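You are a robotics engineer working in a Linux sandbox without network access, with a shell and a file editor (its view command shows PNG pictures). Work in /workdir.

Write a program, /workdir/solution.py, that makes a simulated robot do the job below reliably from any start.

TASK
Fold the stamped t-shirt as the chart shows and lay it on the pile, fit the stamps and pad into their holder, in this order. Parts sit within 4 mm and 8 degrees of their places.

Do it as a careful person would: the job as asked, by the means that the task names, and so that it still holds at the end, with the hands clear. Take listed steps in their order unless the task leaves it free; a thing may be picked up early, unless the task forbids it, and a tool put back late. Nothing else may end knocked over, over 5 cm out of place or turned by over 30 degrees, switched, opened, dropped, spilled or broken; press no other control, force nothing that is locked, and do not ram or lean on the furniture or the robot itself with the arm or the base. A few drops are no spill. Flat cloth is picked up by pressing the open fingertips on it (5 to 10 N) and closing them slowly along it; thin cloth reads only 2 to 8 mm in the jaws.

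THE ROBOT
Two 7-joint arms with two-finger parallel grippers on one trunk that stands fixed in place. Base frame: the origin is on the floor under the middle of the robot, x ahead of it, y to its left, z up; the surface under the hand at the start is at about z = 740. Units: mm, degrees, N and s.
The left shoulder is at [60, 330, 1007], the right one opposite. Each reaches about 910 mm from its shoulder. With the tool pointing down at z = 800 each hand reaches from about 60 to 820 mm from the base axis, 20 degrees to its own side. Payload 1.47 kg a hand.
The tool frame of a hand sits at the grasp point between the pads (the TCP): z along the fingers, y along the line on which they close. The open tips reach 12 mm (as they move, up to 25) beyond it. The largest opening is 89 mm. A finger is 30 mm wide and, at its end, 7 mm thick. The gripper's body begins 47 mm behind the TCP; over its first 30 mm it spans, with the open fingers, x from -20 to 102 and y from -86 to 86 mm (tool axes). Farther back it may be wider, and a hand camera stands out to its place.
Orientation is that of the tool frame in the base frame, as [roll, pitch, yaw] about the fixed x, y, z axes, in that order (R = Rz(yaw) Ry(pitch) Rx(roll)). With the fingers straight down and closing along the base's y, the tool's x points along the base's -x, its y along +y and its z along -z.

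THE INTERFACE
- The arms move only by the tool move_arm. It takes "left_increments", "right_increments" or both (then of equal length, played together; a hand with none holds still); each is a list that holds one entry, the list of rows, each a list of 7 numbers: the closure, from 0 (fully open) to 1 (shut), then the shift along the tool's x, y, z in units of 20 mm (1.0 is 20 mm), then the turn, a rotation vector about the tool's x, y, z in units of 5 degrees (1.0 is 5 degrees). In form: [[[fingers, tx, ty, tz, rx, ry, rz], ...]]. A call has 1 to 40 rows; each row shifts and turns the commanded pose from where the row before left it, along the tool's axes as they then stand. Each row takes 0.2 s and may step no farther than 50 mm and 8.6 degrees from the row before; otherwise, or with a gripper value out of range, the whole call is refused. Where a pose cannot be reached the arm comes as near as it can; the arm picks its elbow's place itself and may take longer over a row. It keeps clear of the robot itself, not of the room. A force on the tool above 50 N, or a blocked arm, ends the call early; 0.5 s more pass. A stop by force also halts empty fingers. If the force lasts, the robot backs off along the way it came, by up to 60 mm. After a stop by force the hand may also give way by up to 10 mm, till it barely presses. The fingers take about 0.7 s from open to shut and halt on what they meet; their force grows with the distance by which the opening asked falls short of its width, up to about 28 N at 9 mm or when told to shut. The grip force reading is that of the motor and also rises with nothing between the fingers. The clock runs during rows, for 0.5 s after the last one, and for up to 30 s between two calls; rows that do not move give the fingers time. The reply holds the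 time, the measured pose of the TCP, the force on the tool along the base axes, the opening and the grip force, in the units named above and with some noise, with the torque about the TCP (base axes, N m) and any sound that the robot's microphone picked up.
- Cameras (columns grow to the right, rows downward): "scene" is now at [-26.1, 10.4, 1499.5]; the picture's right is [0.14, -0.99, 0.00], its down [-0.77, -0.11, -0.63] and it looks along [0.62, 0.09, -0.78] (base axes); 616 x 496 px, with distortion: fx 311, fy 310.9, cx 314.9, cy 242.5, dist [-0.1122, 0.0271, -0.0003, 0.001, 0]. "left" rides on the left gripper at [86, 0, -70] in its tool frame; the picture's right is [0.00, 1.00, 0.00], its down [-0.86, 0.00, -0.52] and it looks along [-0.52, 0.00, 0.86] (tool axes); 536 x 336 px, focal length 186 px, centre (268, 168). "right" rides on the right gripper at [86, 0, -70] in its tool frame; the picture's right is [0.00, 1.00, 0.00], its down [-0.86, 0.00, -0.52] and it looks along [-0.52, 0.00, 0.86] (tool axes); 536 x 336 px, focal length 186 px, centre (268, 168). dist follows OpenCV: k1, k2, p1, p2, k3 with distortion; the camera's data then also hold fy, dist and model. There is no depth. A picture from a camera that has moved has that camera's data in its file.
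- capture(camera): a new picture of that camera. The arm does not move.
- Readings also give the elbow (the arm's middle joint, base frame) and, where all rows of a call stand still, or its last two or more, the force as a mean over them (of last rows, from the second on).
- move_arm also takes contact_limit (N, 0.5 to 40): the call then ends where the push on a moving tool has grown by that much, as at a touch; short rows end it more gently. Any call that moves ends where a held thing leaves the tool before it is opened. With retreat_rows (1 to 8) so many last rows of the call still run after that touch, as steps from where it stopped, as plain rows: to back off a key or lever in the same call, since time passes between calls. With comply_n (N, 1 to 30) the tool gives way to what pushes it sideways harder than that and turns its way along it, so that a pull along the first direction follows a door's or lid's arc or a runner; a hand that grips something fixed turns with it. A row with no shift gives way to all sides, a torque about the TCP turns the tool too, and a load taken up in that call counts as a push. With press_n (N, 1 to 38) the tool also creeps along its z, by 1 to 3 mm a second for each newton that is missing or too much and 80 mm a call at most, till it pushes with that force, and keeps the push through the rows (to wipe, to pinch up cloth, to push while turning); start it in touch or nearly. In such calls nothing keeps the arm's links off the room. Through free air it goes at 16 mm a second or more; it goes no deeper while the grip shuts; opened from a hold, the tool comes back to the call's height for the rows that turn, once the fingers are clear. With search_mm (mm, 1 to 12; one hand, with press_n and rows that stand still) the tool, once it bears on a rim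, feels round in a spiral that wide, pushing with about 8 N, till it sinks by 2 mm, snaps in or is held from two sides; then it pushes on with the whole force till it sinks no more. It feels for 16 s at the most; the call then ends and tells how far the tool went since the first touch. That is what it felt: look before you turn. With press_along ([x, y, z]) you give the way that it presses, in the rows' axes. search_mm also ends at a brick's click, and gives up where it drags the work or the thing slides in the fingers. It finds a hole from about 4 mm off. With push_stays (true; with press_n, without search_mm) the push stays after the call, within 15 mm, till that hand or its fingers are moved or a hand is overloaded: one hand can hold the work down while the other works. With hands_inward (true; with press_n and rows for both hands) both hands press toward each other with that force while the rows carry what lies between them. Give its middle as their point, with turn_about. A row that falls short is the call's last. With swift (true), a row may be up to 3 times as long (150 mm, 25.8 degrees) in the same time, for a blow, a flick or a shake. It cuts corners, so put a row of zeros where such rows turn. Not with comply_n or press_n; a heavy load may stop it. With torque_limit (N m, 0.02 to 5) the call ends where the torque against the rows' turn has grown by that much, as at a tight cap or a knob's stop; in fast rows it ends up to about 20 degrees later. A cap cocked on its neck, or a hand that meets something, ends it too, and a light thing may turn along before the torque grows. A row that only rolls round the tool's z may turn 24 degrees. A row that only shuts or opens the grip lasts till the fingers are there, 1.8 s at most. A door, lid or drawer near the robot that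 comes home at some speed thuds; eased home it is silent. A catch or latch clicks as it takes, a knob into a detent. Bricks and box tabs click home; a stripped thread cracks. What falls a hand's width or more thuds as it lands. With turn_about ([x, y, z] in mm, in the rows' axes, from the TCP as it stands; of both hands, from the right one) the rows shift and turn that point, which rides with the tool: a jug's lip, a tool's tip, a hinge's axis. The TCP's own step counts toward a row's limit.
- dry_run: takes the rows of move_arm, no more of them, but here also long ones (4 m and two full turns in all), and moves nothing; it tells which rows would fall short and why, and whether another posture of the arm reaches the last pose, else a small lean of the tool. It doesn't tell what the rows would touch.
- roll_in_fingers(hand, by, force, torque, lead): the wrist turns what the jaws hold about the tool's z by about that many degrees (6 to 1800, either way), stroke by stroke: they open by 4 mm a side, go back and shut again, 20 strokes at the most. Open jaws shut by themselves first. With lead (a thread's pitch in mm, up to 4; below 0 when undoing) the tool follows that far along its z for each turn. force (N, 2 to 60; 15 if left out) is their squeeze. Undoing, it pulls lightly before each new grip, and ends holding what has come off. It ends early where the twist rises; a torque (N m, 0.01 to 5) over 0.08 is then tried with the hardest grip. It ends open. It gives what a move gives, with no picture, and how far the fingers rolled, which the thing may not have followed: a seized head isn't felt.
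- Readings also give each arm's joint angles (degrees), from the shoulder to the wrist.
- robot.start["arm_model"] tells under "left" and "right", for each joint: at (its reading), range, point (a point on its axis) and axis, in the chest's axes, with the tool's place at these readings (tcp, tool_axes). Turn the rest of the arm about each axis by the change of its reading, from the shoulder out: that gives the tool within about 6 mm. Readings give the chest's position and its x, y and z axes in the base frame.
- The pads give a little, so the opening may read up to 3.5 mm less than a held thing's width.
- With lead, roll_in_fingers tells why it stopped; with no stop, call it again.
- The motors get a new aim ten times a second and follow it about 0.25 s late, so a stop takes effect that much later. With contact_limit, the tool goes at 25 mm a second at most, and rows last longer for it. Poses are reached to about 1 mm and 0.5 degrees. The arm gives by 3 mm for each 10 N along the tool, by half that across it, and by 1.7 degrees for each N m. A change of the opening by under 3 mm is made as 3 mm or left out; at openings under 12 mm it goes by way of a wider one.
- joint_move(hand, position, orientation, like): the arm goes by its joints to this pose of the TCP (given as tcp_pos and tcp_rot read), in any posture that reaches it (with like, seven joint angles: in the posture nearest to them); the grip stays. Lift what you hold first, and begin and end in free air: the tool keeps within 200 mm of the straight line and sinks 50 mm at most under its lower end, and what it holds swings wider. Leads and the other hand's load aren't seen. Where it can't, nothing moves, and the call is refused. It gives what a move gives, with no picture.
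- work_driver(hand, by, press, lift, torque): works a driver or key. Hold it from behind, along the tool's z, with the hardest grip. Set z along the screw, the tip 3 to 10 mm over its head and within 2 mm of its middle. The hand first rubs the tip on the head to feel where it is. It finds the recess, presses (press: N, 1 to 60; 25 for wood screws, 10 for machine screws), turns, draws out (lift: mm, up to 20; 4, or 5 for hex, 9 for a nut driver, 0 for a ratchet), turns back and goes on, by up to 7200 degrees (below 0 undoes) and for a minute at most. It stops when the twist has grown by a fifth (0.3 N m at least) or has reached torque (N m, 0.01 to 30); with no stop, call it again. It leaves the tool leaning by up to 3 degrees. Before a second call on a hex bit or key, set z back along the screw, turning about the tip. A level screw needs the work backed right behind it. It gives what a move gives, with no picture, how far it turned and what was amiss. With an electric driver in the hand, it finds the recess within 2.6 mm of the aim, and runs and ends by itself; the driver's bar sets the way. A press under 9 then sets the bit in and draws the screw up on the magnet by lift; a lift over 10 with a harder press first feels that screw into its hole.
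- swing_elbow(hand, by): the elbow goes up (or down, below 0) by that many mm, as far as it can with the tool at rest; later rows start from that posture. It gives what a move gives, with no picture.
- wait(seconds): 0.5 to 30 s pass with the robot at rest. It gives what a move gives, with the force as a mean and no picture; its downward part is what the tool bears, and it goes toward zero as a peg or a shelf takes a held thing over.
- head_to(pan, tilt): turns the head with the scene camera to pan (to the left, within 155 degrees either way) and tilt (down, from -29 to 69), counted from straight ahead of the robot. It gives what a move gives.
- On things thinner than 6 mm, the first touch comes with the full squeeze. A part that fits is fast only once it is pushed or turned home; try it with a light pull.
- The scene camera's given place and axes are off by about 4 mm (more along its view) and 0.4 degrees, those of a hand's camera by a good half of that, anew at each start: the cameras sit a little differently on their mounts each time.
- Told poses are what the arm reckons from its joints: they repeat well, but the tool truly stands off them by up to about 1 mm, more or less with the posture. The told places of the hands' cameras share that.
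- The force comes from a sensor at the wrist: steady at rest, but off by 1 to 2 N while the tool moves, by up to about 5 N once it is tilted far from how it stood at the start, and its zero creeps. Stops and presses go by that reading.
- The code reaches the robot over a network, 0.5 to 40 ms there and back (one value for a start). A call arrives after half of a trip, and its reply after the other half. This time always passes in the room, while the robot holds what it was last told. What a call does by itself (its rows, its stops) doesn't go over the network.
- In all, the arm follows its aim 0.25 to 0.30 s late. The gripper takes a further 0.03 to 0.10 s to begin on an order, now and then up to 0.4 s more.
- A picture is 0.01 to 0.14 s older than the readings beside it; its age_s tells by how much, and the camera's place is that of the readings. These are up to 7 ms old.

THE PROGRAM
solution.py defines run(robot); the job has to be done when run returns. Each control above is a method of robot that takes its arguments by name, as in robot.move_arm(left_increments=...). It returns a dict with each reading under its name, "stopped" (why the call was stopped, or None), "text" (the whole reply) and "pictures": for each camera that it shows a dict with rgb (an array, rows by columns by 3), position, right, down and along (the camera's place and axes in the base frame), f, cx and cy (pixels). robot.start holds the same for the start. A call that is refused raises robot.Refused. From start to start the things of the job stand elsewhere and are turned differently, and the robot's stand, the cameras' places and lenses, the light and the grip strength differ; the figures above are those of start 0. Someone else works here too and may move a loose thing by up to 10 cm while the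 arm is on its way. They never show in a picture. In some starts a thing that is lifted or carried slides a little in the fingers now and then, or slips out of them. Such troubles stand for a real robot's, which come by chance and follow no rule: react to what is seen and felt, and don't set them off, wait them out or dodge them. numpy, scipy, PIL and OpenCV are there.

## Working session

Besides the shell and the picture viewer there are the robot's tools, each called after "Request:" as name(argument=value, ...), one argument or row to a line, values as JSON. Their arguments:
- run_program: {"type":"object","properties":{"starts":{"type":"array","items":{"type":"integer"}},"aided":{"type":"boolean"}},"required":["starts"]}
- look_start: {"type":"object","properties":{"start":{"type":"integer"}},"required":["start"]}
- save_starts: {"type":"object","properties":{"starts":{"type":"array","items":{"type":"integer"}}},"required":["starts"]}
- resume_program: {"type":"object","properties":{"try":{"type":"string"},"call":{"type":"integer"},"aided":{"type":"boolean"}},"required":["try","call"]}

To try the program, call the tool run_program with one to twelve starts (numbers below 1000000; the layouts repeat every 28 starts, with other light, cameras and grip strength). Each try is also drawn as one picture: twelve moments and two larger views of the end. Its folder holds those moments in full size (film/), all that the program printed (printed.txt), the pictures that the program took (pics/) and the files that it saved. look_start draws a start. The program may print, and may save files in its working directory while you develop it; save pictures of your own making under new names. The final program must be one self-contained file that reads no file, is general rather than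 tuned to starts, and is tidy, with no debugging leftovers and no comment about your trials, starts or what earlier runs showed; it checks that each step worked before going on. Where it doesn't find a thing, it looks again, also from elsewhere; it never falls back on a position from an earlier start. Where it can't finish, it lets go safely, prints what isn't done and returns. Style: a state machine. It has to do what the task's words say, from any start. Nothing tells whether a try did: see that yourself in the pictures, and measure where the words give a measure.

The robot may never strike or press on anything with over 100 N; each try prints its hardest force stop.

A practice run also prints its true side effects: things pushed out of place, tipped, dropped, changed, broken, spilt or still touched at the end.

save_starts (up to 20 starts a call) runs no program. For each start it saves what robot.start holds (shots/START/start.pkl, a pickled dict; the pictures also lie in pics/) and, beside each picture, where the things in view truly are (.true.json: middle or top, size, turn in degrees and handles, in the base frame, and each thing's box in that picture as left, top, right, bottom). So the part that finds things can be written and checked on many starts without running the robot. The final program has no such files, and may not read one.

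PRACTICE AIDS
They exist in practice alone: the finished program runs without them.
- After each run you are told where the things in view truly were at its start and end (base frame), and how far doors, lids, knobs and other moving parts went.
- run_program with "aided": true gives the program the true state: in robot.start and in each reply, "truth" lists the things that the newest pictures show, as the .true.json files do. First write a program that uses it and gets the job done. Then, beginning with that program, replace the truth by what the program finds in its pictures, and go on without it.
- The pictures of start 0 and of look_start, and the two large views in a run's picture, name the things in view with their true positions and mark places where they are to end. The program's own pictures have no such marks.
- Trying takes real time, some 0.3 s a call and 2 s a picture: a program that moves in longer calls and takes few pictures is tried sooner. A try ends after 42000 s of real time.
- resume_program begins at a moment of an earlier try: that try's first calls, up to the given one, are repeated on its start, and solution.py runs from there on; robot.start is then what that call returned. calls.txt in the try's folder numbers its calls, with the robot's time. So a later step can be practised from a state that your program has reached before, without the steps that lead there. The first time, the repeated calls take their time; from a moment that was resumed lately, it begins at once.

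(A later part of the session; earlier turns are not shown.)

```bash
cd /workdir; cat src/e_cloth.py src/f_scene.py
```

```text
# ---------------------------------------------------------------- seeing the shirt

@dataclass(frozen=True)
class Tip:
    """A corner of the cloth's outline. Its bulk is 0.5 on a straight edge and less the more it juts out."""
    point: np.ndarray
    way: np.ndarray
    bulk: float

    def inset(self, by):
        return self.point - by * self.way


class Cloth:
    """The shirt as the head sees it, taken to lie at one height."""

    def __init__(self, view, grid, z, allowed):
        top = TopView(view, grid, z)
        self.grid = grid
        self.mask = largest(top.cloth & allowed)
        if grid.area(self.mask) < 8000:
            raise Trouble('the shirt is not in sight')
        self.mask = grid.depth(self.mask) > max(0.8 * view.pixel_size(raised(self.middle, z)), grid.cell)
        self.soft = grid.blur(self.mask, 4)
        self.printed = grid.area(top.print_map() * self.mask)

    @property
    def points(self):
        return self.grid.xy[self.mask]

    @property
    def middle(self):
        return self.points.mean(axis=0)

    @property
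    def outline(self):
        contour = max(cv2.findContours(np.uint8(self.mask), cv2.RETR_EXTERNAL, cv2.CHAIN_APPROX_NONE)[0], key=len)
        return self.grid.xy[contour[:, 0, 1], contour[:, 0, 0]]

    def covers(self, xy):
        return self.grid.read(self.soft, xy)

    def tips(self):
        outline, points, tips = self.outline, self.points, []
        bulks = self.grid.read(self.grid.blur(self.mask, 20), outline)
        while bulks.min() < 0.42:
            point = outline[bulks.argmin()]
            body = points[np.linalg.norm(points - point, axis=1) < 50].mean(axis=0)
            tips.append(Tip(point, unit(point - body), bulks.min()))
            bulks[np.linalg.norm(outline - point, axis=1) < 45] = 1
        return tips

    def match(self, points, normals, guess, span, turn):
        """Lays edges onto the outline. Gives their frame and the share of them that was found."""
        for blur in (14, 4):
            soft = self.grid.blur(self.mask, blur)

            def scores(frame, shifts):
                inner, outer = (self.grid.read(soft, frame.at(points + side * normals) + shifts[:, None])
                                for side in (-2.5 * blur, 2.5 * blur))
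                return (inner - outer).mean(axis=1)

            guess, score = search(scores, guess, span, turn, max(blur, span / 6), 150)
            span, turn = 12, 4
        return guess, score

    def hem(self, guess=None, sides=(HEM_WIDTH / 2, -HEM_WIDTH / 2)):
        """The shirt's frame, with its origin in the middle of the hem, if the hem and both sides lie open."""
        left, right = sides
        corners = np.array([[0, left], [0, right], [220, right], [220, left]])
        points, normals = edge_samples(corners, 20)
        points, normals = points[normals[:, 0] < 0.5], normals[normals[:, 0] < 0.5]
        guesses = [guess] if guess else [
            Frame((one.point + other.point) / 2, bearing(one.point - other.point) - 90)
            for one, other in itertools.permutations(self.tips(), 2) if 260 < length(one.point - other.point) < 340]
        guesses = [frame for frame in guesses if self.covers(frame.at([(60, 0), (160, 0)])).min() > 0.5]
        frame, score = max((self.match(points, normals, frame, 24, 9) for frame in guesses),
                           key=lambda result: result[1], default=(None, 0))
        return frame if score > 0.72 else None

    def corner(self, frame, way, depth, among=True):
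        """The point, in a frame, that lies farthest along a way while it is this deep inside the cloth."""
        local = frame.local(self.grid.xy[(self.grid.depth(self.mask) >= depth) & among])
        return local[(local @ way).argmax()] if len(local) else None

    def outside(self, outline, margin):
        """The area of cloth that sticks out beyond an outline."""
        return self.grid.area(self.mask & ~self.grid.fill(outline, margin))

    def missing(self, outline):
        """The area within an outline that the cloth leaves bare."""
        return self.grid.area(self.grid.fill(outline) & ~self.mask)


# ---------------------------------------------------------------- where everything is

ZONE_HALF = 275.0


class Scene:
    """Finds the things of the job and keeps track of them."""

    def __init__(self, arms, eyes):
        self.arms, self.eyes = arms, eyes
        self.table = self.lane = self.heap = None
        self.holder = self.holder_home = self.pile = self.pile_home = None
        self.parts, self.fitted = {}, set()

    def overview(self, y):
        self.arms.rest(*HANDS)
        return self.eyes.look_toward(np.array([500.0, y]))

    def close_view(self, target, distance, roll=None, hand=None):
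        """A picture from the nearer hand, with its wrist rolled as given or as it is."""
        hand = hand or min(HANDS, key=lambda hand: length(target - SHOULDER[hand]))
        roll = roll or np.clip(twist(hand, self.arms.pose(hand)), 90, 270)
        self.arms.rest(OTHER[hand])
        self.arms.travel({hand: looking(hand, target, distance, azimuth(hand, target) + roll)})
        return self.eyes.look(hand)

    def survey(self):
        self.arms.rest(*HANDS)
        for hand in HANDS:
            self.arms.call('swing_elbow', hand=hand, by=150)
        for y in (-80, -300, 100):
            view = self.overview(y)
            self.table = find_table(view)
            self.holder = self.table and find_holder(view, self.table_grid(4.0))
            if self.holder:
                break
        else:
            raise Trouble('the table with the chart and the holder was not found')
        self.survey_pile(view)
        self.holder = self.sight_twice(self.holder, view)
        self.holder_home = self.holder
        self.survey_parts(view)
        self.lane = min(self.table.left - ZONE_HALF + 10, max(-60.0, self.pile.outline[:, 1].max() + ZONE_HALF + 10))
        self.heap = self.shirt(self.eyes.renewed(view), TABLE + 10).outline[::4]

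    def table_grid(self, cell):
        table = self.table
        return Grid((table.front - 80, table.left - 1400), (table.front + 600, table.left + 300), cell)

    def survey_pile(self, overview):
        from_head = rough = find_pile(overview, self.table_grid(4.0))
        for y in (self.table.left - 1100, self.table.left - 900):
            spot = np.array([self.table.front + 230, y])
            rough = rough or find_pile(self.close_view(raised(spot, TABLE), 430, 180), Grid.around(spot, 330, 3.0))
        if not rough:
            raise Trouble('the pile was not found')
        sightings = [(overview, from_head)] if from_head else []
        for roll in (90, 270):
            view = self.close_view(rough.top, 330, roll, RIGHT)
            rough = find_pile(view, Grid.around(rough.frame.origin, 200, 2.0))
            if not rough:
                raise Trouble('the pile was lost from sight')
            sightings.append((view, rough))
        agreeing = [(view, seen) for view, seen in sightings if length(seen.top - rough.top) < 30]
        self.pile = self.pile_home = self.eyes.calibrate(agreeing, 0.5)

    def sight_twice(self, item, overview=None, hand=None):
        """Looks at a thing from two opposite sides, which shows how the camera sits on its mount."""
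        sightings = [(overview, item)] if overview else []
        for roll in (270, 90):
            view = self.close_view(item.top, 245 if item.shape is HOLDER else 175, roll, hand)
            item, score = fit(view, item, 22, 4)
            if score < 0.27:
                raise Trouble(f'the {item.shape.name} was lost from sight')
            sightings.append((view, item))
        self.eyes.trued.add(view.camera)
        return self.eyes.calibrate(sightings, 1.5)

    def survey_parts(self, overview):
        """Looks closely at whatever small thing stands about, and tells the loose parts apart."""
        shapes = [shape for shape in PARTS if shape not in self.fitted]
        overview = self.eyes.renewed(overview)
        grid = self.table_grid(3.0)
        top = TopView(overview, grid, TABLE + 14)
        ahead, aside = np.moveaxis(self.table.chart.local(grid.xy), -1, 0)
        inside = grid.depth(grid.fill(self.table.outline)) > 12
        inside &= (ahead < -20) | (np.abs(aside) > self.table.chart_width / 2 + 30)
        things = inside & top.seen & ~top.green & ~grid.grown(top.cloth & ~top.wood, 6)
        things &= ~grid.fill(overview.silhouette(self.holder, top.z), 10)
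        spots = [item.frame.origin for item in self.parts.values() if item.shape in shapes] + spots_of(grid, things, 8)
        found = []
        for spot in spots:
            if len(found) >= len(shapes) or any(length(spot - fits[0][0].frame.origin) < 30 for _, fits in found):
                continue
            view = self.close_view(raised(spot, TABLE + 26), 195)
            for label in labels_near(view, spot, TABLE, 70):
                fits = [identify(view, label, shape) for shape in shapes]
                known = [fits[0][0].frame.origin for _, fits in found] + [self.well(shape).top[:2] for shape in self.fitted]
                if max(score for _, score in fits) > 0.36 and all(length(label - xy) > 25 for xy in known):
                    found.append((view, fits))
        scores = np.array([[score for _, score in fits] for _, fits in found]).reshape(len(found), len(shapes))
        self.parts = {shape: self.well(shape) for shape in self.fitted}
        for row, column in zip(*optimize.linear_sum_assignment(scores, maximize=True)):
            view, fits = found[row]
            self.parts[shapes[column]] = item = fits[column][0]
            from_head, score = fit(overview, item, 8, 0)
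            if score > 0.3 and len(self.eyes.sightings) < 7:
                self.eyes.calibrate([(overview, from_head), (view, item)], 0.6)

    def well(self, shape):
        """A part as it sits in its well."""
        return Item(shape, self.holder.frame.shifted(shape.well), self.holder.top[2] - WELL_DEPTH)

    def update(self, item):
        if item.shape is HOLDER:
            self.holder = item
            self.parts.update({shape: self.well(shape) for shape in self.fitted})
        else:
            self.parts[item.shape] = item
        return item

    def obstacles(self, item):
        """The outlines that the fingers must miss when they hold this thing."""
        others = [other.outline for other in self.parts.values() if other.shape is not item.shape]
        others += [self.holder.outline] if item.shape is not HOLDER and item.foot == TABLE else []
        return others + ([] if self.heap is None else [self.heap])

    def in_zone(self, xy):
        return (xy[..., 1] < self.lane + ZONE_HALF) & (xy[..., 0] < self.table.front + 500)

    def shirt(self, view, z, grid=None):
        """The shirt on the table, apart from the pile."""
        grid = grid or self.table_grid(2.5)
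        pile = grid.fill(view.silhouette(self.pile, z), 16)
        return Cloth(view, grid, z, self.table.bare(grid) & ~pile)
```

```bash
cd /workdir; cat src/g_carry.py
```

```text
# ---------------------------------------------------------------- carrying rigid things

GRIP_HEIGHT = 11.0
CARRY_HEIGHT = 55.0
FINGER_FOOT = np.array([(x, y) for x in (-15, 0, 15) for y in (0, 11)])


@dataclass(frozen=True)
class Hold:
    """How a hand holds a thing: the closing line in the thing's frame, and the lean about that line."""
    hand: str
    closing: float
    width: float
    middle: tuple
    lean: float

    def pose(self, item, opening=None):
        yaw = item.frame.angle + self.closing - 90
        height = item.foot + GRIP_HEIGHT + 15 * abs(math.sin(math.radians(self.lean)))
        tips = Pose(raised(item.frame.at(self.middle), height), yaw, self.lean * heading(yaw), opening)
        return replace(tips, point=tips.at((0, 0, tips_short(self.width))))

    def fingers(self, item):
        frame = item.frame.shifted(self.middle, self.closing - 90)
        return frame.at(np.vstack([(FINGER_FOOT + [0, self.width / 2]) * [1, side] for side in (1, -1)]))


class Carrier:
    """Picks up stamps, pad and holder and sets them down."""

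    def __init__(self, arms, eyes, scene):
        self.arms, self.eyes, self.scene = arms, eyes, scene

    def cost(self, hold, item):
        pose = hold.pose(item)
        if not self.scene.table.allows(hold.hand, pose):
            return math.inf
        fingers = hold.fingers(item)
        gap = min((gap_to(outline, fingers) for outline in self.scene.obstacles(item)), default=20)
        cramped = max(240 - length(pose.point[:2] - SHOULDER[hold.hand][:2]), 0)
        return math.inf if gap < 0.5 else 2 * max(12 - gap, 0) + 0.4 * abs(hold.lean) + 0.1 * cramped

    def plan(self, item, goal, period):
        """The best hold for bringing a thing to a goal that may be turned by steps of a period, or None."""
        goals = [replace(goal, frame=goal.frame.shifted((0, 0), turn)) for turn in range(0, 360, period)]
        best = (math.inf, None)
        for lean, hand, (closing, width, middle), flip in itertools.product(
                (0, -8, 8, -16, 16, -24), HANDS, item.shape.grips, (0, 180)):
            hold = Hold(hand, closing + flip, width, middle, lean)
            cost = self.cost(hold, item) if 0.8 * abs(lean) < best[0] else math.inf
            for turned in goals if cost < best[0] else ():
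                roll = abs(twist(hand, hold.pose(item)) - twist(hand, hold.pose(turned)))
                total = cost + self.cost(hold, turned) + 0.01 * roll
                if total < best[0]:
                    best = (total, (hold, turned))
        return best[1]

    def free_places(self, item, barred):
        """Free places for a thing, on the green table before the one beside it, and the nearest first."""
        scene = self.scene
        green = ROOM.depth(ROOM.fill(scene.table.outline)) > 8
        free = (green & scene.table.bare(ROOM) | scene.table.spare) & ~barred
        taken = scene.obstacles(item) + [scene.pile.outline]
        for outline in taken + ([] if item.shape is HOLDER else [scene.holder_home.outline]):
            free &= ~ROOM.fill(outline, 28)
        depth, spots = ROOM.depth(free), ROOM.xy[::4, ::4].reshape(-1, 2)
        places = []
        for angle in (0, 90) if item.shape is HOLDER else (item.frame.angle,):
            rim = Frame(np.zeros(2), angle).at(np.vstack([edge_samples(item.shape.outline, 20)[0], item.shape.outline]))
            places += [Item(item.shape, Frame(spot, angle))
                       for spot in spots[ROOM.read(depth, spots[:, None] + rim).min(axis=1) > 4]]
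        return sorted(places, key=lambda place: length(place.top - item.top) + 400 * (place.top[1] > scene.table.left))

    def set_aside(self, item, barred):
        """Carries a thing to a free place from which one hand can bring it to where it belongs."""
        home = self.scene.holder_home.frame.shifted(item.shape.well or (0, 0)).origin

        def linked(one, other):
            return any(max(length(xy - SHOULDER[hand][:2]) for xy in (one, other)) < 770 for hand in HANDS)

        places = [place for place in self.free_places(item, barred) if linked(place.frame.origin, item.frame.origin)]
        handy = [place for place in places if linked(place.frame.origin, home)]
        for place in (handy or places)[::3][:30]:
            plan = self.plan(item, place, 180 if item.shape is HOLDER else 90)
            if plan:
                return self.carry(item, *plan)
        raise Trouble(f'there is no free place for the {item.shape.name}')

    def bring(self, item, goal):
        """Carries a thing to its goal, or else to a place from which it can be brought there."""
        plan = self.plan(item, goal, item.shape.period)
        if plan:
            self.carry(item, *plan)
        else:
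            self.set_aside(item, np.linalg.norm(ROOM.xy - item.frame.origin, axis=-1) < 120)

    def sight(self, hand, item):
        """Finds a thing in the hand's picture: where it was, or else nearby."""
        view = self.eyes.look(hand)
        if item.shape is HOLDER:
            seen, score = fit(view, item, 14, 5)
            seen = seen if score > 0.28 else None
        else:
            others = [other.frame.origin for other in self.scene.parts.values() if other.shape is not item.shape]
            labels = [label for label in labels_near(view, item.frame.origin, item.foot, 130)
                      if all(length(label - xy) > 22 for xy in others)]
            seen, score = identify(view, labels[0], item.shape, item.foot) if labels else (None, 0)
            seen = seen if score > 0.36 else None
        if not seen:
            raise Trouble(f'the {item.shape.name} is not where it was')
        turn = wrap(seen.frame.angle - item.frame.angle, item.shape.period) * (item.shape is not ROUND)
        return self.scene.update(replace(seen, frame=Frame(seen.frame.origin, item.frame.angle + turn)))

    def hover(self, hold, item, opening):
        pose = hold.pose(item, opening)
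        return replace(pose, point=pose.at((-40, 0, -150) if item.shape is HOLDER else (0, 0, -80)))

    def pick_up(self, hold, item):
        arms, hand = self.arms, hold.hand
        opening = min(hold.width + (12 if item.shape is HOLDER else 18), FULL_OPENING)
        arms.rest(OTHER[hand])
        if hand not in self.eyes.trued:
            self.scene.sight_twice(item, hand=hand)
        arms.travel({hand: self.hover(hold, item, opening)})
        seen = self.sight(hand, item)
        if length(seen.top - item.top) > 15 or abs(seen.frame.angle - item.frame.angle) > 15:
            raise Trouble(f'the {item.shape.name} has been moved')
        pose = hold.pose(seen, opening)
        arms.move({hand: [pose.lifted(45), pose.lifted(22), pose.lifted(22)]})
        arms.move({hand: [pose]}, contact_limit=8)
        arms.grip(hand, 0)
        self.check_grip(hold, item)
        arms.move({hand: [pose.lifted(TABLE + CARRY_HEIGHT - item.foot, opening=0)]}, step=20)

    def check_grip(self, hold, item):
        if not -4.5 < self.arms.opening(hold.hand) - hold.width < 2.5:
            raise Trouble(f'the {item.shape.name} is not squarely in the fingers')

    def carry(self, item, hold, goal):
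        arms, hand, seated = self.arms, hold.hand, goal.foot > TABLE
        self.pick_up(hold, item)
        arms.move({hand: [hold.pose(replace(goal, foot=TABLE + CARRY_HEIGHT))]}, step=36, curved=True)
        self.check_grip(hold, item)
        if seated:
            turn = goal.frame.angle - self.scene.holder.frame.angle
            goal = replace(goal, frame=self.sight(hand, self.scene.holder).frame.shifted(item.shape.well, turn))
        pose = hold.pose(goal)
        above = pose.lifted(6 + WELL_DEPTH * seated)
        arms.move({hand: [above, above]}, step=20)
        arms.follow({hand: [pose.lifted(-5)]}, step=4, contact_limit=4)
        if seated and arms.pose(hand).point[2] > pose.point[2] + 2.5:
            arms.follow({hand: [arms.pose(hand)] * 4}, press_n=8, search_mm=4,
                        press_along=[float(value) for value in -pose.axes[2]])
        arms.grip(hand, min(hold.width + 8, FULL_OPENING))
        arms.move({hand: [arms.pose(hand).lifted(35)]}, step=15)
        arms.move({hand: [self.hover(hold, goal, FULL_OPENING)]})
        seen = self.sight(hand, goal)
        if seated:
            self.sight(hand, self.scene.holder)
            if length(seen.top - self.scene.well(item.shape).top) > 3.5:
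                self.scene.update(self.sight(hand, replace(seen, foot=self.scene.holder.top[2] - 3)))
                raise Trouble(f'the {item.shape.name} is not down in its well')
            self.scene.fitted.add(item.shape)

    def slide_pile(self, pile, ways, height):
        """Presses the open fingers on the pile and draws it along the one of these ways that suits the wrist."""
        plans = []
        for way, offset in itertools.product(ways, range(-720, 720, 15)):
            frames = [pile.frame] + way
            if all(15 < frame.angle + offset - azimuth(RIGHT, frame.origin) < 345 for frame in frames):
                poses = [squarely(RIGHT, Pose(raised(frame.origin, TABLE + height - tips_short(FULL_OPENING)),
                                              frame.angle + offset, opening=FULL_OPENING)) for frame in frames]
                if all(self.scene.table.allows(RIGHT, pose) for pose in poses):
                    plans.append((sum(length(pose.lean) for pose in poses), poses))
        if not plans:
            raise Trouble('the pile is out of reach')
        poses = min(plans, key=lambda plan: plan[0])[1]
        self.arms.rest(LEFT)
        self.arms.travel({RIGHT: poses[0].lifted(14)}, TABLE + height + 70)
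        if not self.arms.touch_down(RIGHT, height - 16, 4):
            raise Trouble('the fingers missed the pile')
        sunk = self.arms.pose(RIGHT).point[2] - poses[0].point[2]
        self.arms.move({RIGHT: [pose.lifted(sunk) for pose in [poses[0]] * 3 + poses + [poses[-1]]]},
                       step=16, turn=5, press_n=8)
        self.arms.move({RIGHT: [self.arms.pose(RIGHT).lifted(70)]}, step=20)
```

```bash
cd /workdir; cat dev/e4.py dev/base.py dev/lib.py dev/g1.py dev/fake.py
```

```text
def swing(A, h, p, y1, g=None):
    y0, y1 = turn_to(h, yawnow(A, h), y1); q = A.pose(h)[0]
    return [TP(h, q + (np.array(p) - q) * k / 4 - [0, 0, 24], down(y0 + (y1 - y0) * k / 4), g) for k in range(1, 5)]
def run(robot):
    try: main(robot)
    except robot.Refused as e: print('REFUSED', e)
def main(robot):
    A = Arms(robot); t0 = time.time()
    V = KEYS[robot.start['pictures']['scene']['f']]
    log = lambda tag, cam='scene': brief(A, tag, t0, cam)
    LR = ('left', 'right'); G = dict(step=48, turn=8.3)
    oc = np.array(A.truth('stamped')[0]['own_corners'])[:, :2]
    d = oc[3] - oc[2]; rot = ang(d) + 32.6
    Rz = Rot.from_euler('z', rot, degrees=True).as_matrix()[:2, :2]
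    xy = oc[3] + Rz @ np.array([11, -2])
    A.go(left=W('left', [400, 150, 950], 90, 0, cl(45)), right=[W('right', [*xy, 900], rot, 0, cl(45)), W('right', [*xy, 776], rot)], **G)
    pinch(A, 'right', 45, n=4)
    A.go(right=[W('right', [*(xy - [20, 0]), 900], rot), W('right', [480, -60, 1235], -70, 20)], **G)
    A.go(right=W('right', [480, -330, 1020], -90, 0), step=35)
    b = np.array(log('rope')['own_corners'])[2][:2]
    A.go(left=[W('left', [*b, 830], 90), W('left', [*b, 773], 90)], **G); pinch(A, 'left', 45, n=4)
    A.go(left=[W('left', [*b, 900], 90), W('left', [330, 50, 1170], 90)], right=[W('right', [470, -330, 1050], -90), W('right', [330, -365, 1170], -90)], **G); log('both')
    A.go(left=[W('left', [310, 50, 1100], 90), W('left', [700, 50, 780], 90, 12)], right=[W('right', [310, -365, 1100], -90), W('right', [700, -365, 780], -90, 0)], step=40)
    def away(g=0.55):
        A.go(**{h: [(None, None, g), (A.pose(h)[0] + [0, 0, 60], None, g)] for h in LR}, **G)
    def park():
        A.go(left=swing(A, 'left', [380, 230, 900], 120), right=swing(A, 'right', [380, -560, 900], -120), **G)
    away(); park()
    t = log('laid'); oc = np.array(t['own_corners'])[:, :2]
    hl, hr = sorted(oc[:2], key=lambda p: -p[1]); v = unit(hl - hr); u = np.array([v[1], -v[0]]); a = ang(u)
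    pinch2(A, {'left': (hl + 25 * u - 18 * v, -u, down(a + 90)), 'right': (hr + 25 * u + 18 * v, -u, down(a - 90))}); log('hem')
    yc = -160; w = 135
    def both(pts, **kw):
        A.go(left=[TP('left', [x, yc + w, z], down(90)) for x, z in pts], right=[TP('right', [x, yc - w, z], down(-90)) for x, z in pts], **kw)
    if V % 3 == 0:
        both([(480, 900), (640, 1190), (745, 1190)], **G); log('hang')
        both([(745, 1140), (350, 760), (335, 752)], step=35)
    elif V % 3 == 1:
        both([(480, 900), (640, 1190), (745, 1170)], **G)
        both([(600, 930), (350, 760), (335, 752)], **G)
    else:
        both([(480, 850), (750, 1050), (750, 1140)], **G); log('hang')
        both([(720, 1100), (350, 760), (335, 752)], step=35)
    away(); park()
    def frame(t):
        oc = np.array(t['own_corners'])[:, :2]
        hl, hr = sorted(oc[:2], key=lambda p: -p[1]); O = (hl + hr) / 2
        u = unit(np.array(t['neck'][:2]) - O); v = np.array([-u[1], u[0]])
        sl, sr = (oc[2], oc[3]) if (oc[2] - oc[3]) @ v > 0 else (oc[3], oc[2])
        return O, u, v, {1: hl, -1: hr}, {1: sl, -1: sr}, (np.array(t['neck'][:2]) - O) @ u
    t = log('flat'); O, u, v, H, S, L = frame(t); a = ang(u)
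    open('log.txt', 'a').write(f"  L {L:.0f} sleeves {[(round((S[s]-O)@v), round((S[s]-O)@u)) for s in (1,-1)]}\n")
    if L < 370: return
    f = 90; lean_end = [0, 35][V // 3 % 2]
    for s in (1, -1):
        far, near = ('left', 'right') if s == 1 else ('right', 'left')
        pts = {near: H[s] + 20 * u - s * 25 * v, far: S[s] - 18 * u - s * 28 * v}
        yaw = {'left': a + 180, 'right': a - 180}; yaw[far] = a + (10 if far == 'left' else -10) * 0
        R = {h: down(yaw[h]) for h in LR}
        A.go(**{h: swing(A, h, [*(pts[h] + (s * 40 * v if h == far else -s * 40 * v)), 860], yaw[h], cl(40)) for h in LR}, **G)
        pinch2(A, {h: (pts[h], s * v, R[h]) for h in LR}); log('side-grip', far)
        way = {}
        for h in LR:
            rho = s * (pts[h] - O) @ v - f; c = pts[h] - s * rho * v
            way[h] = [TP(h, [*(c + s * v * rho * math.cos(th)), 744 + 0.8 * rho * math.sin(th) + 10 * th / math.pi], tilt(R[h], -s * v, (h == near) * lean_end * th / math.pi)) for th in np.linspace(0, math.pi, 9)[1:]]
        A.go(**way, **G); log('side-held')
        away(cl(30)); park(); t = log('side')
        H2 = frame(t)[3]; S = frame(t)[4] if s == -1 else {1: S[1], -1: min(np.array(t['own_corners'])[2:, :2], key=lambda p: p[1])}; H[-1] = H2[-1]
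    pts = {'left': O + 25 * u + 66 * v, 'right': O + 25 * u - 66 * v}
    R = {'left': tilt(down(a + 270), v, 12), 'right': tilt(down(a - 270), -v, 12)}
    A.go(**{h: swing(A, h, [*(pts[h] + (60 if h == 'left' else -60) * v), 860], a + (270 if h == 'left' else -270), cl(40)) for h in LR}, **G)
    pinch2(A, {h: (pts[h], -u, R[h]) for h in LR}, zlow=755); log('half-grip')
    rho = (L + 8) / 2 - 25
    A.go(**{h: [TP(h, [*(pts[h] + u * rho * (1 - math.cos(th))), 744 + 0.8 * rho * math.sin(th) + 18 * th / math.pi], tilt(R[h], u, lean_end * 0.5 * th / math.pi)) for th in np.linspace(0, math.pi, 13)[1:]] for h in LR}, **G); log('half-held')
    away(cl(30)); park(); t = log('half')
    C = O + u * (L + 8) * 0.75
    P = np.array([527., -563]); pu = np.array([math.cos(math.radians(29)), math.sin(math.radians(29))]); pv = np.array([-pu[1], pu[0]])
    T = V // 4
    d, e, half = [(u, pu, 112), (-u, -pu, 112), (-v, pv, 92)][T]
    y0 = [a - 90, a - 270, a][T]; y1 = [ang(pu) - 270, ang(pu) - 90, ang(pu) - 40 * 0 - 0][T]
    if T == 2: y0, y1 = a - 180, ang(pu) - 180
    g = C + d * (half - [45, 35, 35][T])
    A.go(right=swing(A, 'right', [*g, 860], y0, cl(60)), **G)
    pinch2(A, {'right': (g, d, down(y0))}, o0=60, zlow=762, n=5); log('carry-grip', 'right')
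    ln = 2 * half - 35
    A.go(right=[TP('right', [*(g - d * ln * (1 - math.cos(th))), 750 + (ln + 15) * math.sin(th)], down(y0)) for th in np.linspace(0, math.pi / 2, 7)[1:]], **G)
    q = A.pose('right')[0]; q[2] += 60; A.go(right=TP('right', q - [0, 0, 24], down(y0)), **G); log('carry-hang')
    st = P - e * (half + 5)
    A.go(right=swing(A, 'right', [*st, q[2]], y1), step=30, turn=8.3); log('carry-over')
    A.go(right=[TP('right', [*(st + e * ln * math.sin(th)), 797 + (ln - 12) * math.cos(th) * (1 - 0.25 * math.sin(2 * th))], down(y1)) for th in np.linspace(0, math.pi / 2, 10)], **G); log('carry-down')
    A.go(right=[(None, None, cl(45)), (A.pose('right')[0] + [0, 0, 170], None, cl(45))], **G); log('done', 'right')
    A.go(right=([300, -650, 1000], None), **G); log('end')
import math, time
import numpy as np
import cv2
from scipy.spatial.transform import Rotation as Rot

def rpy(r):
    return Rot.from_euler('xyz', r, degrees=True).as_matrix()

def down(yaw=0.0, tilt=0.0):
    """Fingers down; yaw 0 closes along base y with the camera toward the robot; tilt swings the fingers forward."""
    return (Rot.from_euler('z', yaw, degrees=True) * Rot.from_euler('y', 180 - tilt, degrees=True)).as_matrix()

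class Arms:
    def __init__(s, robot):
        s.r = robot
        s.last = robot.start
        s.grip = {h: max(0.0, min(1.0, 1 - robot.start[h + '_opening'] / 88.7)) for h in ('left', 'right')}
        for h in s.grip:
            if s.grip[h] > 0.85: s.grip[h] = 1.0
    def pose(s, h):
        return np.array(s.last[h + '_tcp_pos'], float), rpy(s.last[h + '_tcp_rot'])
    def rows(s, h, pts):
        p, R = s.pose(h)
        out = []
        for q, Q, g in pts:
            d = R.T @ (q - p) / 20
            w = Rot.from_matrix(R.T @ Q).as_rotvec(degrees=True) / 5
            out.append([float(g), *map(float, d), *map(float, w)])
            p, R = q, Q
        return out
    def line(s, p, R, q, Q, g, n):
        w = Rot.from_matrix(R.T @ Q).as_rotvec()
        return [(p + (q - p) * (i / n), R @ Rot.from_rotvec(w * i / n).as_matrix(), g) for i in range(1, n + 1)]
    def play(s, paths, **kw):
        n = max(len(v) for v in paths.values())
        for v in paths.values():
            v += [v[-1]] * (n - len(v))
        for i in range(0, n, 40):
            args = {h + '_increments': [s.rows(h, v[i:i + 40])] for h, v in paths.items()}
            s.last = s.r.move_arm(**args, **kw)
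            for h, v in paths.items():
                s.grip[h] = v[min(i + 39, n - 1)][2]
            if s.last['stopped']:
                print('stopped:', s.last['stopped'])
                break
        return s.last
    def go(s, step=40, turn=7, **hands):
        """hands: left=[(pos, R, grip), ...] waypoints, played in step."""
        kw = {k: hands.pop(k) for k in list(hands) if k not in ('left', 'right')}
        hands = {h: (v if isinstance(v, list) else [v]) for h, v in hands.items()}
        cur = {h: s.pose(h) for h in hands}
        paths = {h: [] for h in hands}
        for k in range(max(len(v) for v in hands.values())):
            n = 1; tg = {}
            for h, v in hands.items():
                w = tuple(v[min(k, len(v) - 1)]) + (None, None)
                p, R = cur[h]
                q = p if w[0] is None else np.array(w[0], float)
                Q = R if w[1] is None else w[1]
                g = (paths[h][-1][2] if paths[h] else s.grip[h]) if w[2] is None else w[2]
                tg[h] = (q, Q, g)
                n = max(n, math.ceil(np.linalg.norm(q - p) / step), math.ceil(np.degrees(Rot.from_matrix(R.T @ Q).magnitude()) / turn))
            for h in hands:
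                paths[h] += s.line(*cur[h], *tg[h], n)
                cur[h] = tg[h][:2]
        return s.play(paths, **kw)
    def say(s, tag=''):
        L = s.last
        print(tag, 't', L['t'], *[f"| {h[0]} {L[h+'_tcp_pos']} {L[h+'_tcp_rot']} F{L[h+'_contact_force']} o{L[h+'_opening']} g{L[h+'_grasp_force']}" for h in ('left', 'right')])
    def truth(s, name, rep=None):
        return [t for t in ((rep or s.last).get('truth') or []) if name in t['name']]

def tip(o):
    return 12 + 55 * math.cos(math.asin((o / 2 - 8.9) / 55)) - 42.04
def cl(o):
    return min(1.0, max(0.0, 1 - o / 88.7))
def shirt(A, rep=None):
    for t in A.truth('stamped', rep):
        print('   shirt', {k: t[k] for k in ('centre', 'own_corners', 'neck', 'top_z', 'lies_open') if k in t})
def snap(A, cam='scene'):
    r = A.r.capture(camera=cam); shirt(A, r); return r
def pinch(A, h, o0, n=8, force=7):
    rows = [[cl(o0)] + [0] * 6] * 3 + [[cl(o0 * (1 - i / n))] + [0] * 6 for i in range(1, n + 1)] + [[1] + [0] * 6]
    A.last = A.r.move_arm(**{h + '_increments': [rows]}, press_n=force); A.grip[h] = 1.0


SH = {'left': np.array([60., 330]), 'right': np.array([60., -330])}
def lean(h, p, yaw, ang):
    d = np.array(p[:2], float) - SH[h]; d /= np.linalg.norm(d)
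    return Rot.from_rotvec(np.array([-d[1], d[0], 0]) * -np.radians(ang)).as_matrix() @ down(yaw)
def W(h, p, yaw, ang=0, g=None):
    return (p, lean(h, p, yaw, ang), g)
def shake(A, hands, d, n):
    paths = {}
    for h in hands:
        p, R = A.pose(h)
        paths[h] = [(p + np.array(d) * k, R, A.grip[h]) for k in [1, 0] * n] + [(p, R, A.grip[h])] * 2
    A.play(paths, swift=True)
def grab(A, h, xy, yaw, o0=45, z0=800, ang=0, z1=750, above=True):
    pts = [W(h, [*xy, 900], yaw, ang, cl(o0))] if above else []
    A.go(**{h: pts + [W(h, [*xy, z0], yaw, ang, cl(o0))]}, step=48, turn=8.3)
    A.go(**{h: W(h, [*xy, z1], yaw, ang)}, contact_limit=5); A.say('touch')
    pinch(A, h, o0, n=5)

KEYS = {327.7: 0, 343.3: 1, 287.2: 2, 359.7: 3, 366.0: 4, 337.1: 5, 364.8: 6, 285.3: 7, 310.7: 8, 352.6: 9, 356.3: 10, 304.1: 11}
def unit(v): v = np.array(v, float); return v / np.linalg.norm(v)
def ang(v): return math.degrees(math.atan2(v[1], v[0]))
def tilt(R, toward, deg):
    """Lean the hand's body toward a horizontal direction."""
    d = unit(toward[:2]); return Rot.from_rotvec(np.array([-d[1], d[0], 0]) * np.radians(deg)).as_matrix() @ R
def at(tipp, R, o=4): return np.array(tipp, float) - R[:, 2] * tip(o)
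def need(h, tipp, R):
    """Lean outward as far as the reach needs."""
    s = np.r_[SH[h], 1007]
    for a in range(0, 75, 3):
        Q = tilt(R, SH[h] - np.array(tipp[:2]), a); z = Q[:, 2]
        w = at(tipp, Q) - 247 * z - s; rad = w - (w @ z) * z
        if np.linalg.norm(w - 76 * unit(rad)) < 628: break
    return Q
def TP(h, tipp, R, g=None):
    Q = need(h, tipp, R); return (at(tipp, Q), Q, g)
def yawnow(A, h):
    R = A.pose(h)[1]; return ang([R[1, 1], -R[0, 1]])
def turn_to(h, y0, y1):
    lo, hi = (-25, 325) if h == 'left' else (-325, 25)
    w = lambda y: (y - lo) % 360 + lo
    return w(y0), w(y1)
def pinch2(A, plan, o0=40, force=7, n=4, zhover=800, zlow=750):
    """plan: hand -> (anchor point xy, direction from the anchored finger to the other, R)"""
    way = {}
    for h, (p, d, R) in plan.items():
        c = np.array(p) + unit(d) * o0 / 2
        way[h] = [(at([*c, zhover], R, o0), R, cl(o0)), (at([*c, zlow], R, o0), R, cl(o0))]
    A.go(step=48, turn=8.3, **way)
    args = {}
    for h, (p, d, R) in plan.items():
        s = R.T @ np.r_[-unit(d), 0] * (o0 / 2 - 2) / n / 20
        args[h + '_increments'] = [[[cl(o0)] + [0] * 6] * 4 + [[cl(o0 * (1 - i / n)), *map(float, s), 0, 0, 0] for i in range(1, n + 1)] + [[1] + [0] * 6]]
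        A.grip[h] = 1.0
    A.last = A.r.move_arm(**args, press_n=force)
def brief(A, tag, t0, cam='scene'):
    r = A.r.capture(camera=cam); L = A.last; t = A.truth('stamped', r)
    t = t[0] if t else {}
    open('log.txt', 'a').write(f"{tag} t{L['t']} real{time.time()-t0:.0f} " + ' '.join(f"{h[0]}{np.round(L[h+'_tcp_pos']).astype(int).tolist()} o{L[h+'_opening']} F{L[h+'_contact_force'][2]}" for h in ('left', 'right')) + f" | {np.array(t.get('own_corners', [])).astype(int).tolist()} n{t.get('neck')} top{t.get('top_z')} open{t.get('lies_open')} c{np.array(t.get('corners', [])).astype(int).tolist()}\n")
    return t
"""Loads the sources as one module, plus helpers for offline checks."""
import glob, json, pickle, sys, types, time
import numpy as np, cv2
S = types.ModuleType('S'); sys.modules['S'] = S
exec(compile(''.join(open(f).read() for f in sorted(glob.glob('/workdir/src/[a-z]_*.py'))), 'src', 'exec'), S.__dict__)
def pic(f):
    p = json.load(open(f[:-4] + '.json')); p['rgb'] = cv2.imread(f)[:, :, ::-1].copy(); return p
def view(f, ref=None, mount=None):
    cam = f[:-4].split('_')[-1]; p = pic(f); m = np.zeros(6) if mount is None else mount
    r = ref or f[:f.rindex('/')] + '/000_%s.png' % cam
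    return S.View(cam, p, m, S.table_colour(S.View(cam, pic(r), m)))
def truth(n):
    t = {}
    for c in ('left', 'right', 'scene'):
        t.update({x['name']: x for x in json.load(open(f'/workdir/shots/{n}/pics/000_{c}.true.json'))['things']})
    return t
class Canvas:
    def __init__(s, v, grid, z=742, zoom=1):
        s.g, s.k = grid, zoom; rgb, seen = v.rectify(grid, z)
        s.im = np.clip(rgb * 230 / np.percentile(rgb[seen], 99.5) * (0.4 + 0.6 * seen[..., None]), 0, 255).astype(np.uint8)[::-1, ::-1, ::-1].copy()
        s.im = cv2.resize(s.im, None, fx=zoom, fy=zoom, interpolation=cv2.INTER_CUBIC)
    def px(s, xy):
        i = (np.array(s.g.shape) - 1 - s.g.index(np.asarray(xy, float)) + 0.5) * s.k - 0.5
        return np.int32(np.round(i[..., ::-1]))
    def poly(s, xy, col=(0, 0, 255), closed=True): cv2.polylines(s.im, [s.px(xy)], closed, col, 1)
    def dot(s, xy, col=(0, 0, 255), r=3): cv2.circle(s.im, tuple(map(int, s.px(xy))), r, col, -1)
    def mask(s, m, col=(255, 0, 255)):
        m = cv2.resize(np.uint8(m[::-1, ::-1]), s.im.shape[1::-1], interpolation=cv2.INTER_NEAREST)
        cv2.drawContours(s.im, cv2.findContours(m, cv2.RETR_LIST, cv2.CHAIN_APPROX_NONE)[0], -1, col, 1)
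    def text(s, t, row=0, col=(255, 255, 255)): cv2.putText(s.im, str(t), (3, 12 + 13 * row), 0, 0.42, col, 1)
def sheet(cs, cols, out='/workdir/tmp/a.png'):
    ims = [getattr(c, 'im', c) for c in cs]; H = max(i.shape[0] for i in ims); W = max(i.shape[1] for i in ims)
    o = np.zeros((-(-len(ims) // cols) * H, cols * W, 3), np.uint8)
    for k, i in enumerate(ims): o[k // cols * H:k // cols * H + i.shape[0], k % cols * W:k % cols * W + i.shape[1]] = i
    cv2.imwrite(out, o)


def run(robot):
    import json
    A = Arms(robot); E = Eyes(A); T = {}
    def note(r): T.update({t['name']: t for t in r.get('truth') or []})
    cap = robot.capture
    def capture(camera):
        r = cap(camera=camera); note(r); return r
    class R:
        Refused = robot.Refused
        def __getattr__(s, k): return capture if k == 'capture' else getattr(robot, k)
    A.robot = R(); note(robot.start)
    for c in ('scene', 'left', 'right'): E.colours[c] = table_colour(View(c, robot.start['pictures'][c], np.zeros(6)))
    A.rest(*HANDS)
    E.look_toward(np.array([500, -100.])); E.look_toward(np.array([500, -600.]))
    def hover(hand, p, d, tw):
        p = np.array(p, float)
        try: A.travel({hand: looking(hand, p, d, azimuth(hand, p) + tw)})
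        except Trouble as e: print('trouble', hand, p, tw, e)
        return E.look(hand)
    pile = [t for n, t in T.items() if 'folded' in n]
    v = E.look('scene'); p = find_pile(v, ROOM)
    if p:
        for tw in (270, 90): hover(RIGHT, p.top, 330, tw)
    H = T['stamp holder']; c = np.array(H['centre'], float) + [0, 0, 9]
    hand = min(HANDS, key=lambda h: length(c - SHOULDER[h])); A.rest(OTHER[hand])
    for tw in (90, 270): hover(hand, c, 250, tw)
    for n, t in list(T.items()):
        if 'fabric' in n:
            c = np.array(t['centre'], float) + [0, 0, 13]
            h = min(HANDS, key=lambda h: length(c - SHOULDER[h])); A.rest(OTHER[h]); hover(h, c, 195, 270 if h == LEFT else 90)
    F = Frame(np.array(H['centre'][:2], float), H['yaw']); A.rest(OTHER[hand]); zs = []
    for xy, z in ((F.at((56.5, 0)), 762), (F.at((30, 0)), 762)):
        A.travel({hand: Pose(raised(xy, z + 8), azimuth(hand, xy) + 180, opening=0)}); A.touch_down(hand, 30, 3); zs.append((round(A.pose(hand).point[2], 1), round(length(A.pose(hand).lean)), A.readings[hand + '_contact_force'][2]))
    A.rest(*HANDS); Tb = find_table(E.look_toward(np.array([500, 100.])))
    for xy in ((Tb.front + 40, Tb.left - 25), (Tb.front + 40, Tb.left + 120)):
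        xy = np.array(xy); A.travel({LEFT: Pose(raised(xy, 775), azimuth(LEFT, xy) + 180, opening=0)}); A.touch_down(LEFT, 60, 3); zs.append((round(A.pose(LEFT).point[2], 1), A.readings['left_contact_force'][2]))
    A.rest(LEFT)
    print(np.array(zs[0]), np.array(zs[1]), np.array(zs[2]), np.array(zs[3]), A.readings['t'])
    json.dump(T, open('truth.json', 'w'))
"""Kinematic stand-in for the robot: checks row limits, reach (own IK) and that the code runs."""
import sys, pickle, json, numpy as np, runpy
sys.path.insert(0,'/workdir/dev')
from scipy.spatial.transform import Rotation as Rot
import ik
class Refused(Exception): pass
class Fake:
    Refused=Refused
    def __init__(s,start,truths=None):
        s.start=pickle.load(open(f'/workdir/shots/{start}/start.pkl','rb'))
        s.start['truth']=json.load(open(f'/workdir/shots/{start}/pics/000_scene.true.json'))['things']
        s.st=dict(s.start); s.n=0; s.truths=truths
        s.q={h:np.array(s.start[h+'_joint angles']) for h in ('left','right')}
    def move_arm(s,**kw):
        s.n+=1; s.st=dict(s.st); nr=0
        for h in ('left','right'):
            if h+'_increments' not in kw: continue
            p=np.array(s.st[h+'_tcp_pos'],float); R=Rot.from_euler('xyz',s.st[h+'_tcp_rot'],degrees=True).as_matrix()
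            rows=kw[h+'_increments'][0]; assert 1<=len(rows)<=40; nr=len(rows); worst=(0,0); k=3 if kw.get('swift') else 1
            for r in rows:
                assert 0<=r[0]<=1 and np.linalg.norm(r[1:4])*20<=50*k and np.linalg.norm(r[4:])*5<=(24 if abs(r[4])+abs(r[5])<1e-6 else 8.6*k),r
                p=p+R@np.array(r[1:4])*20; R=R@Rot.from_rotvec(np.array(r[4:])*5,degrees=True).as_matrix()
                s.q[h],a,b=ik.ik(h,p,R,s.q[h]); 
                if a+b>worst[0]+worst[1]: worst=(a,b,p.round(),s.q[h].round())
            if worst[0]>3 or worst[1]>2: print('  call',s.n,h,'short',worst)
            s.st[h+'_tcp_pos']=p.tolist(); s.st[h+'_tcp_rot']=Rot.from_matrix(R).as_euler('xyz',degrees=True).tolist()
            s.st[h+'_opening']=max(4,88.7*(1-rows[-1][0])); s.st[h+'_joint angles']=s.q[h].tolist()
        s.st['t']=round(s.st['t']+0.2*nr+0.5,1)
        return s.st
    def capture(s,camera):
        s.n+=1
        return {'truth':s.truths(s),'pictures':{camera:s.start['pictures'][camera]}}
```

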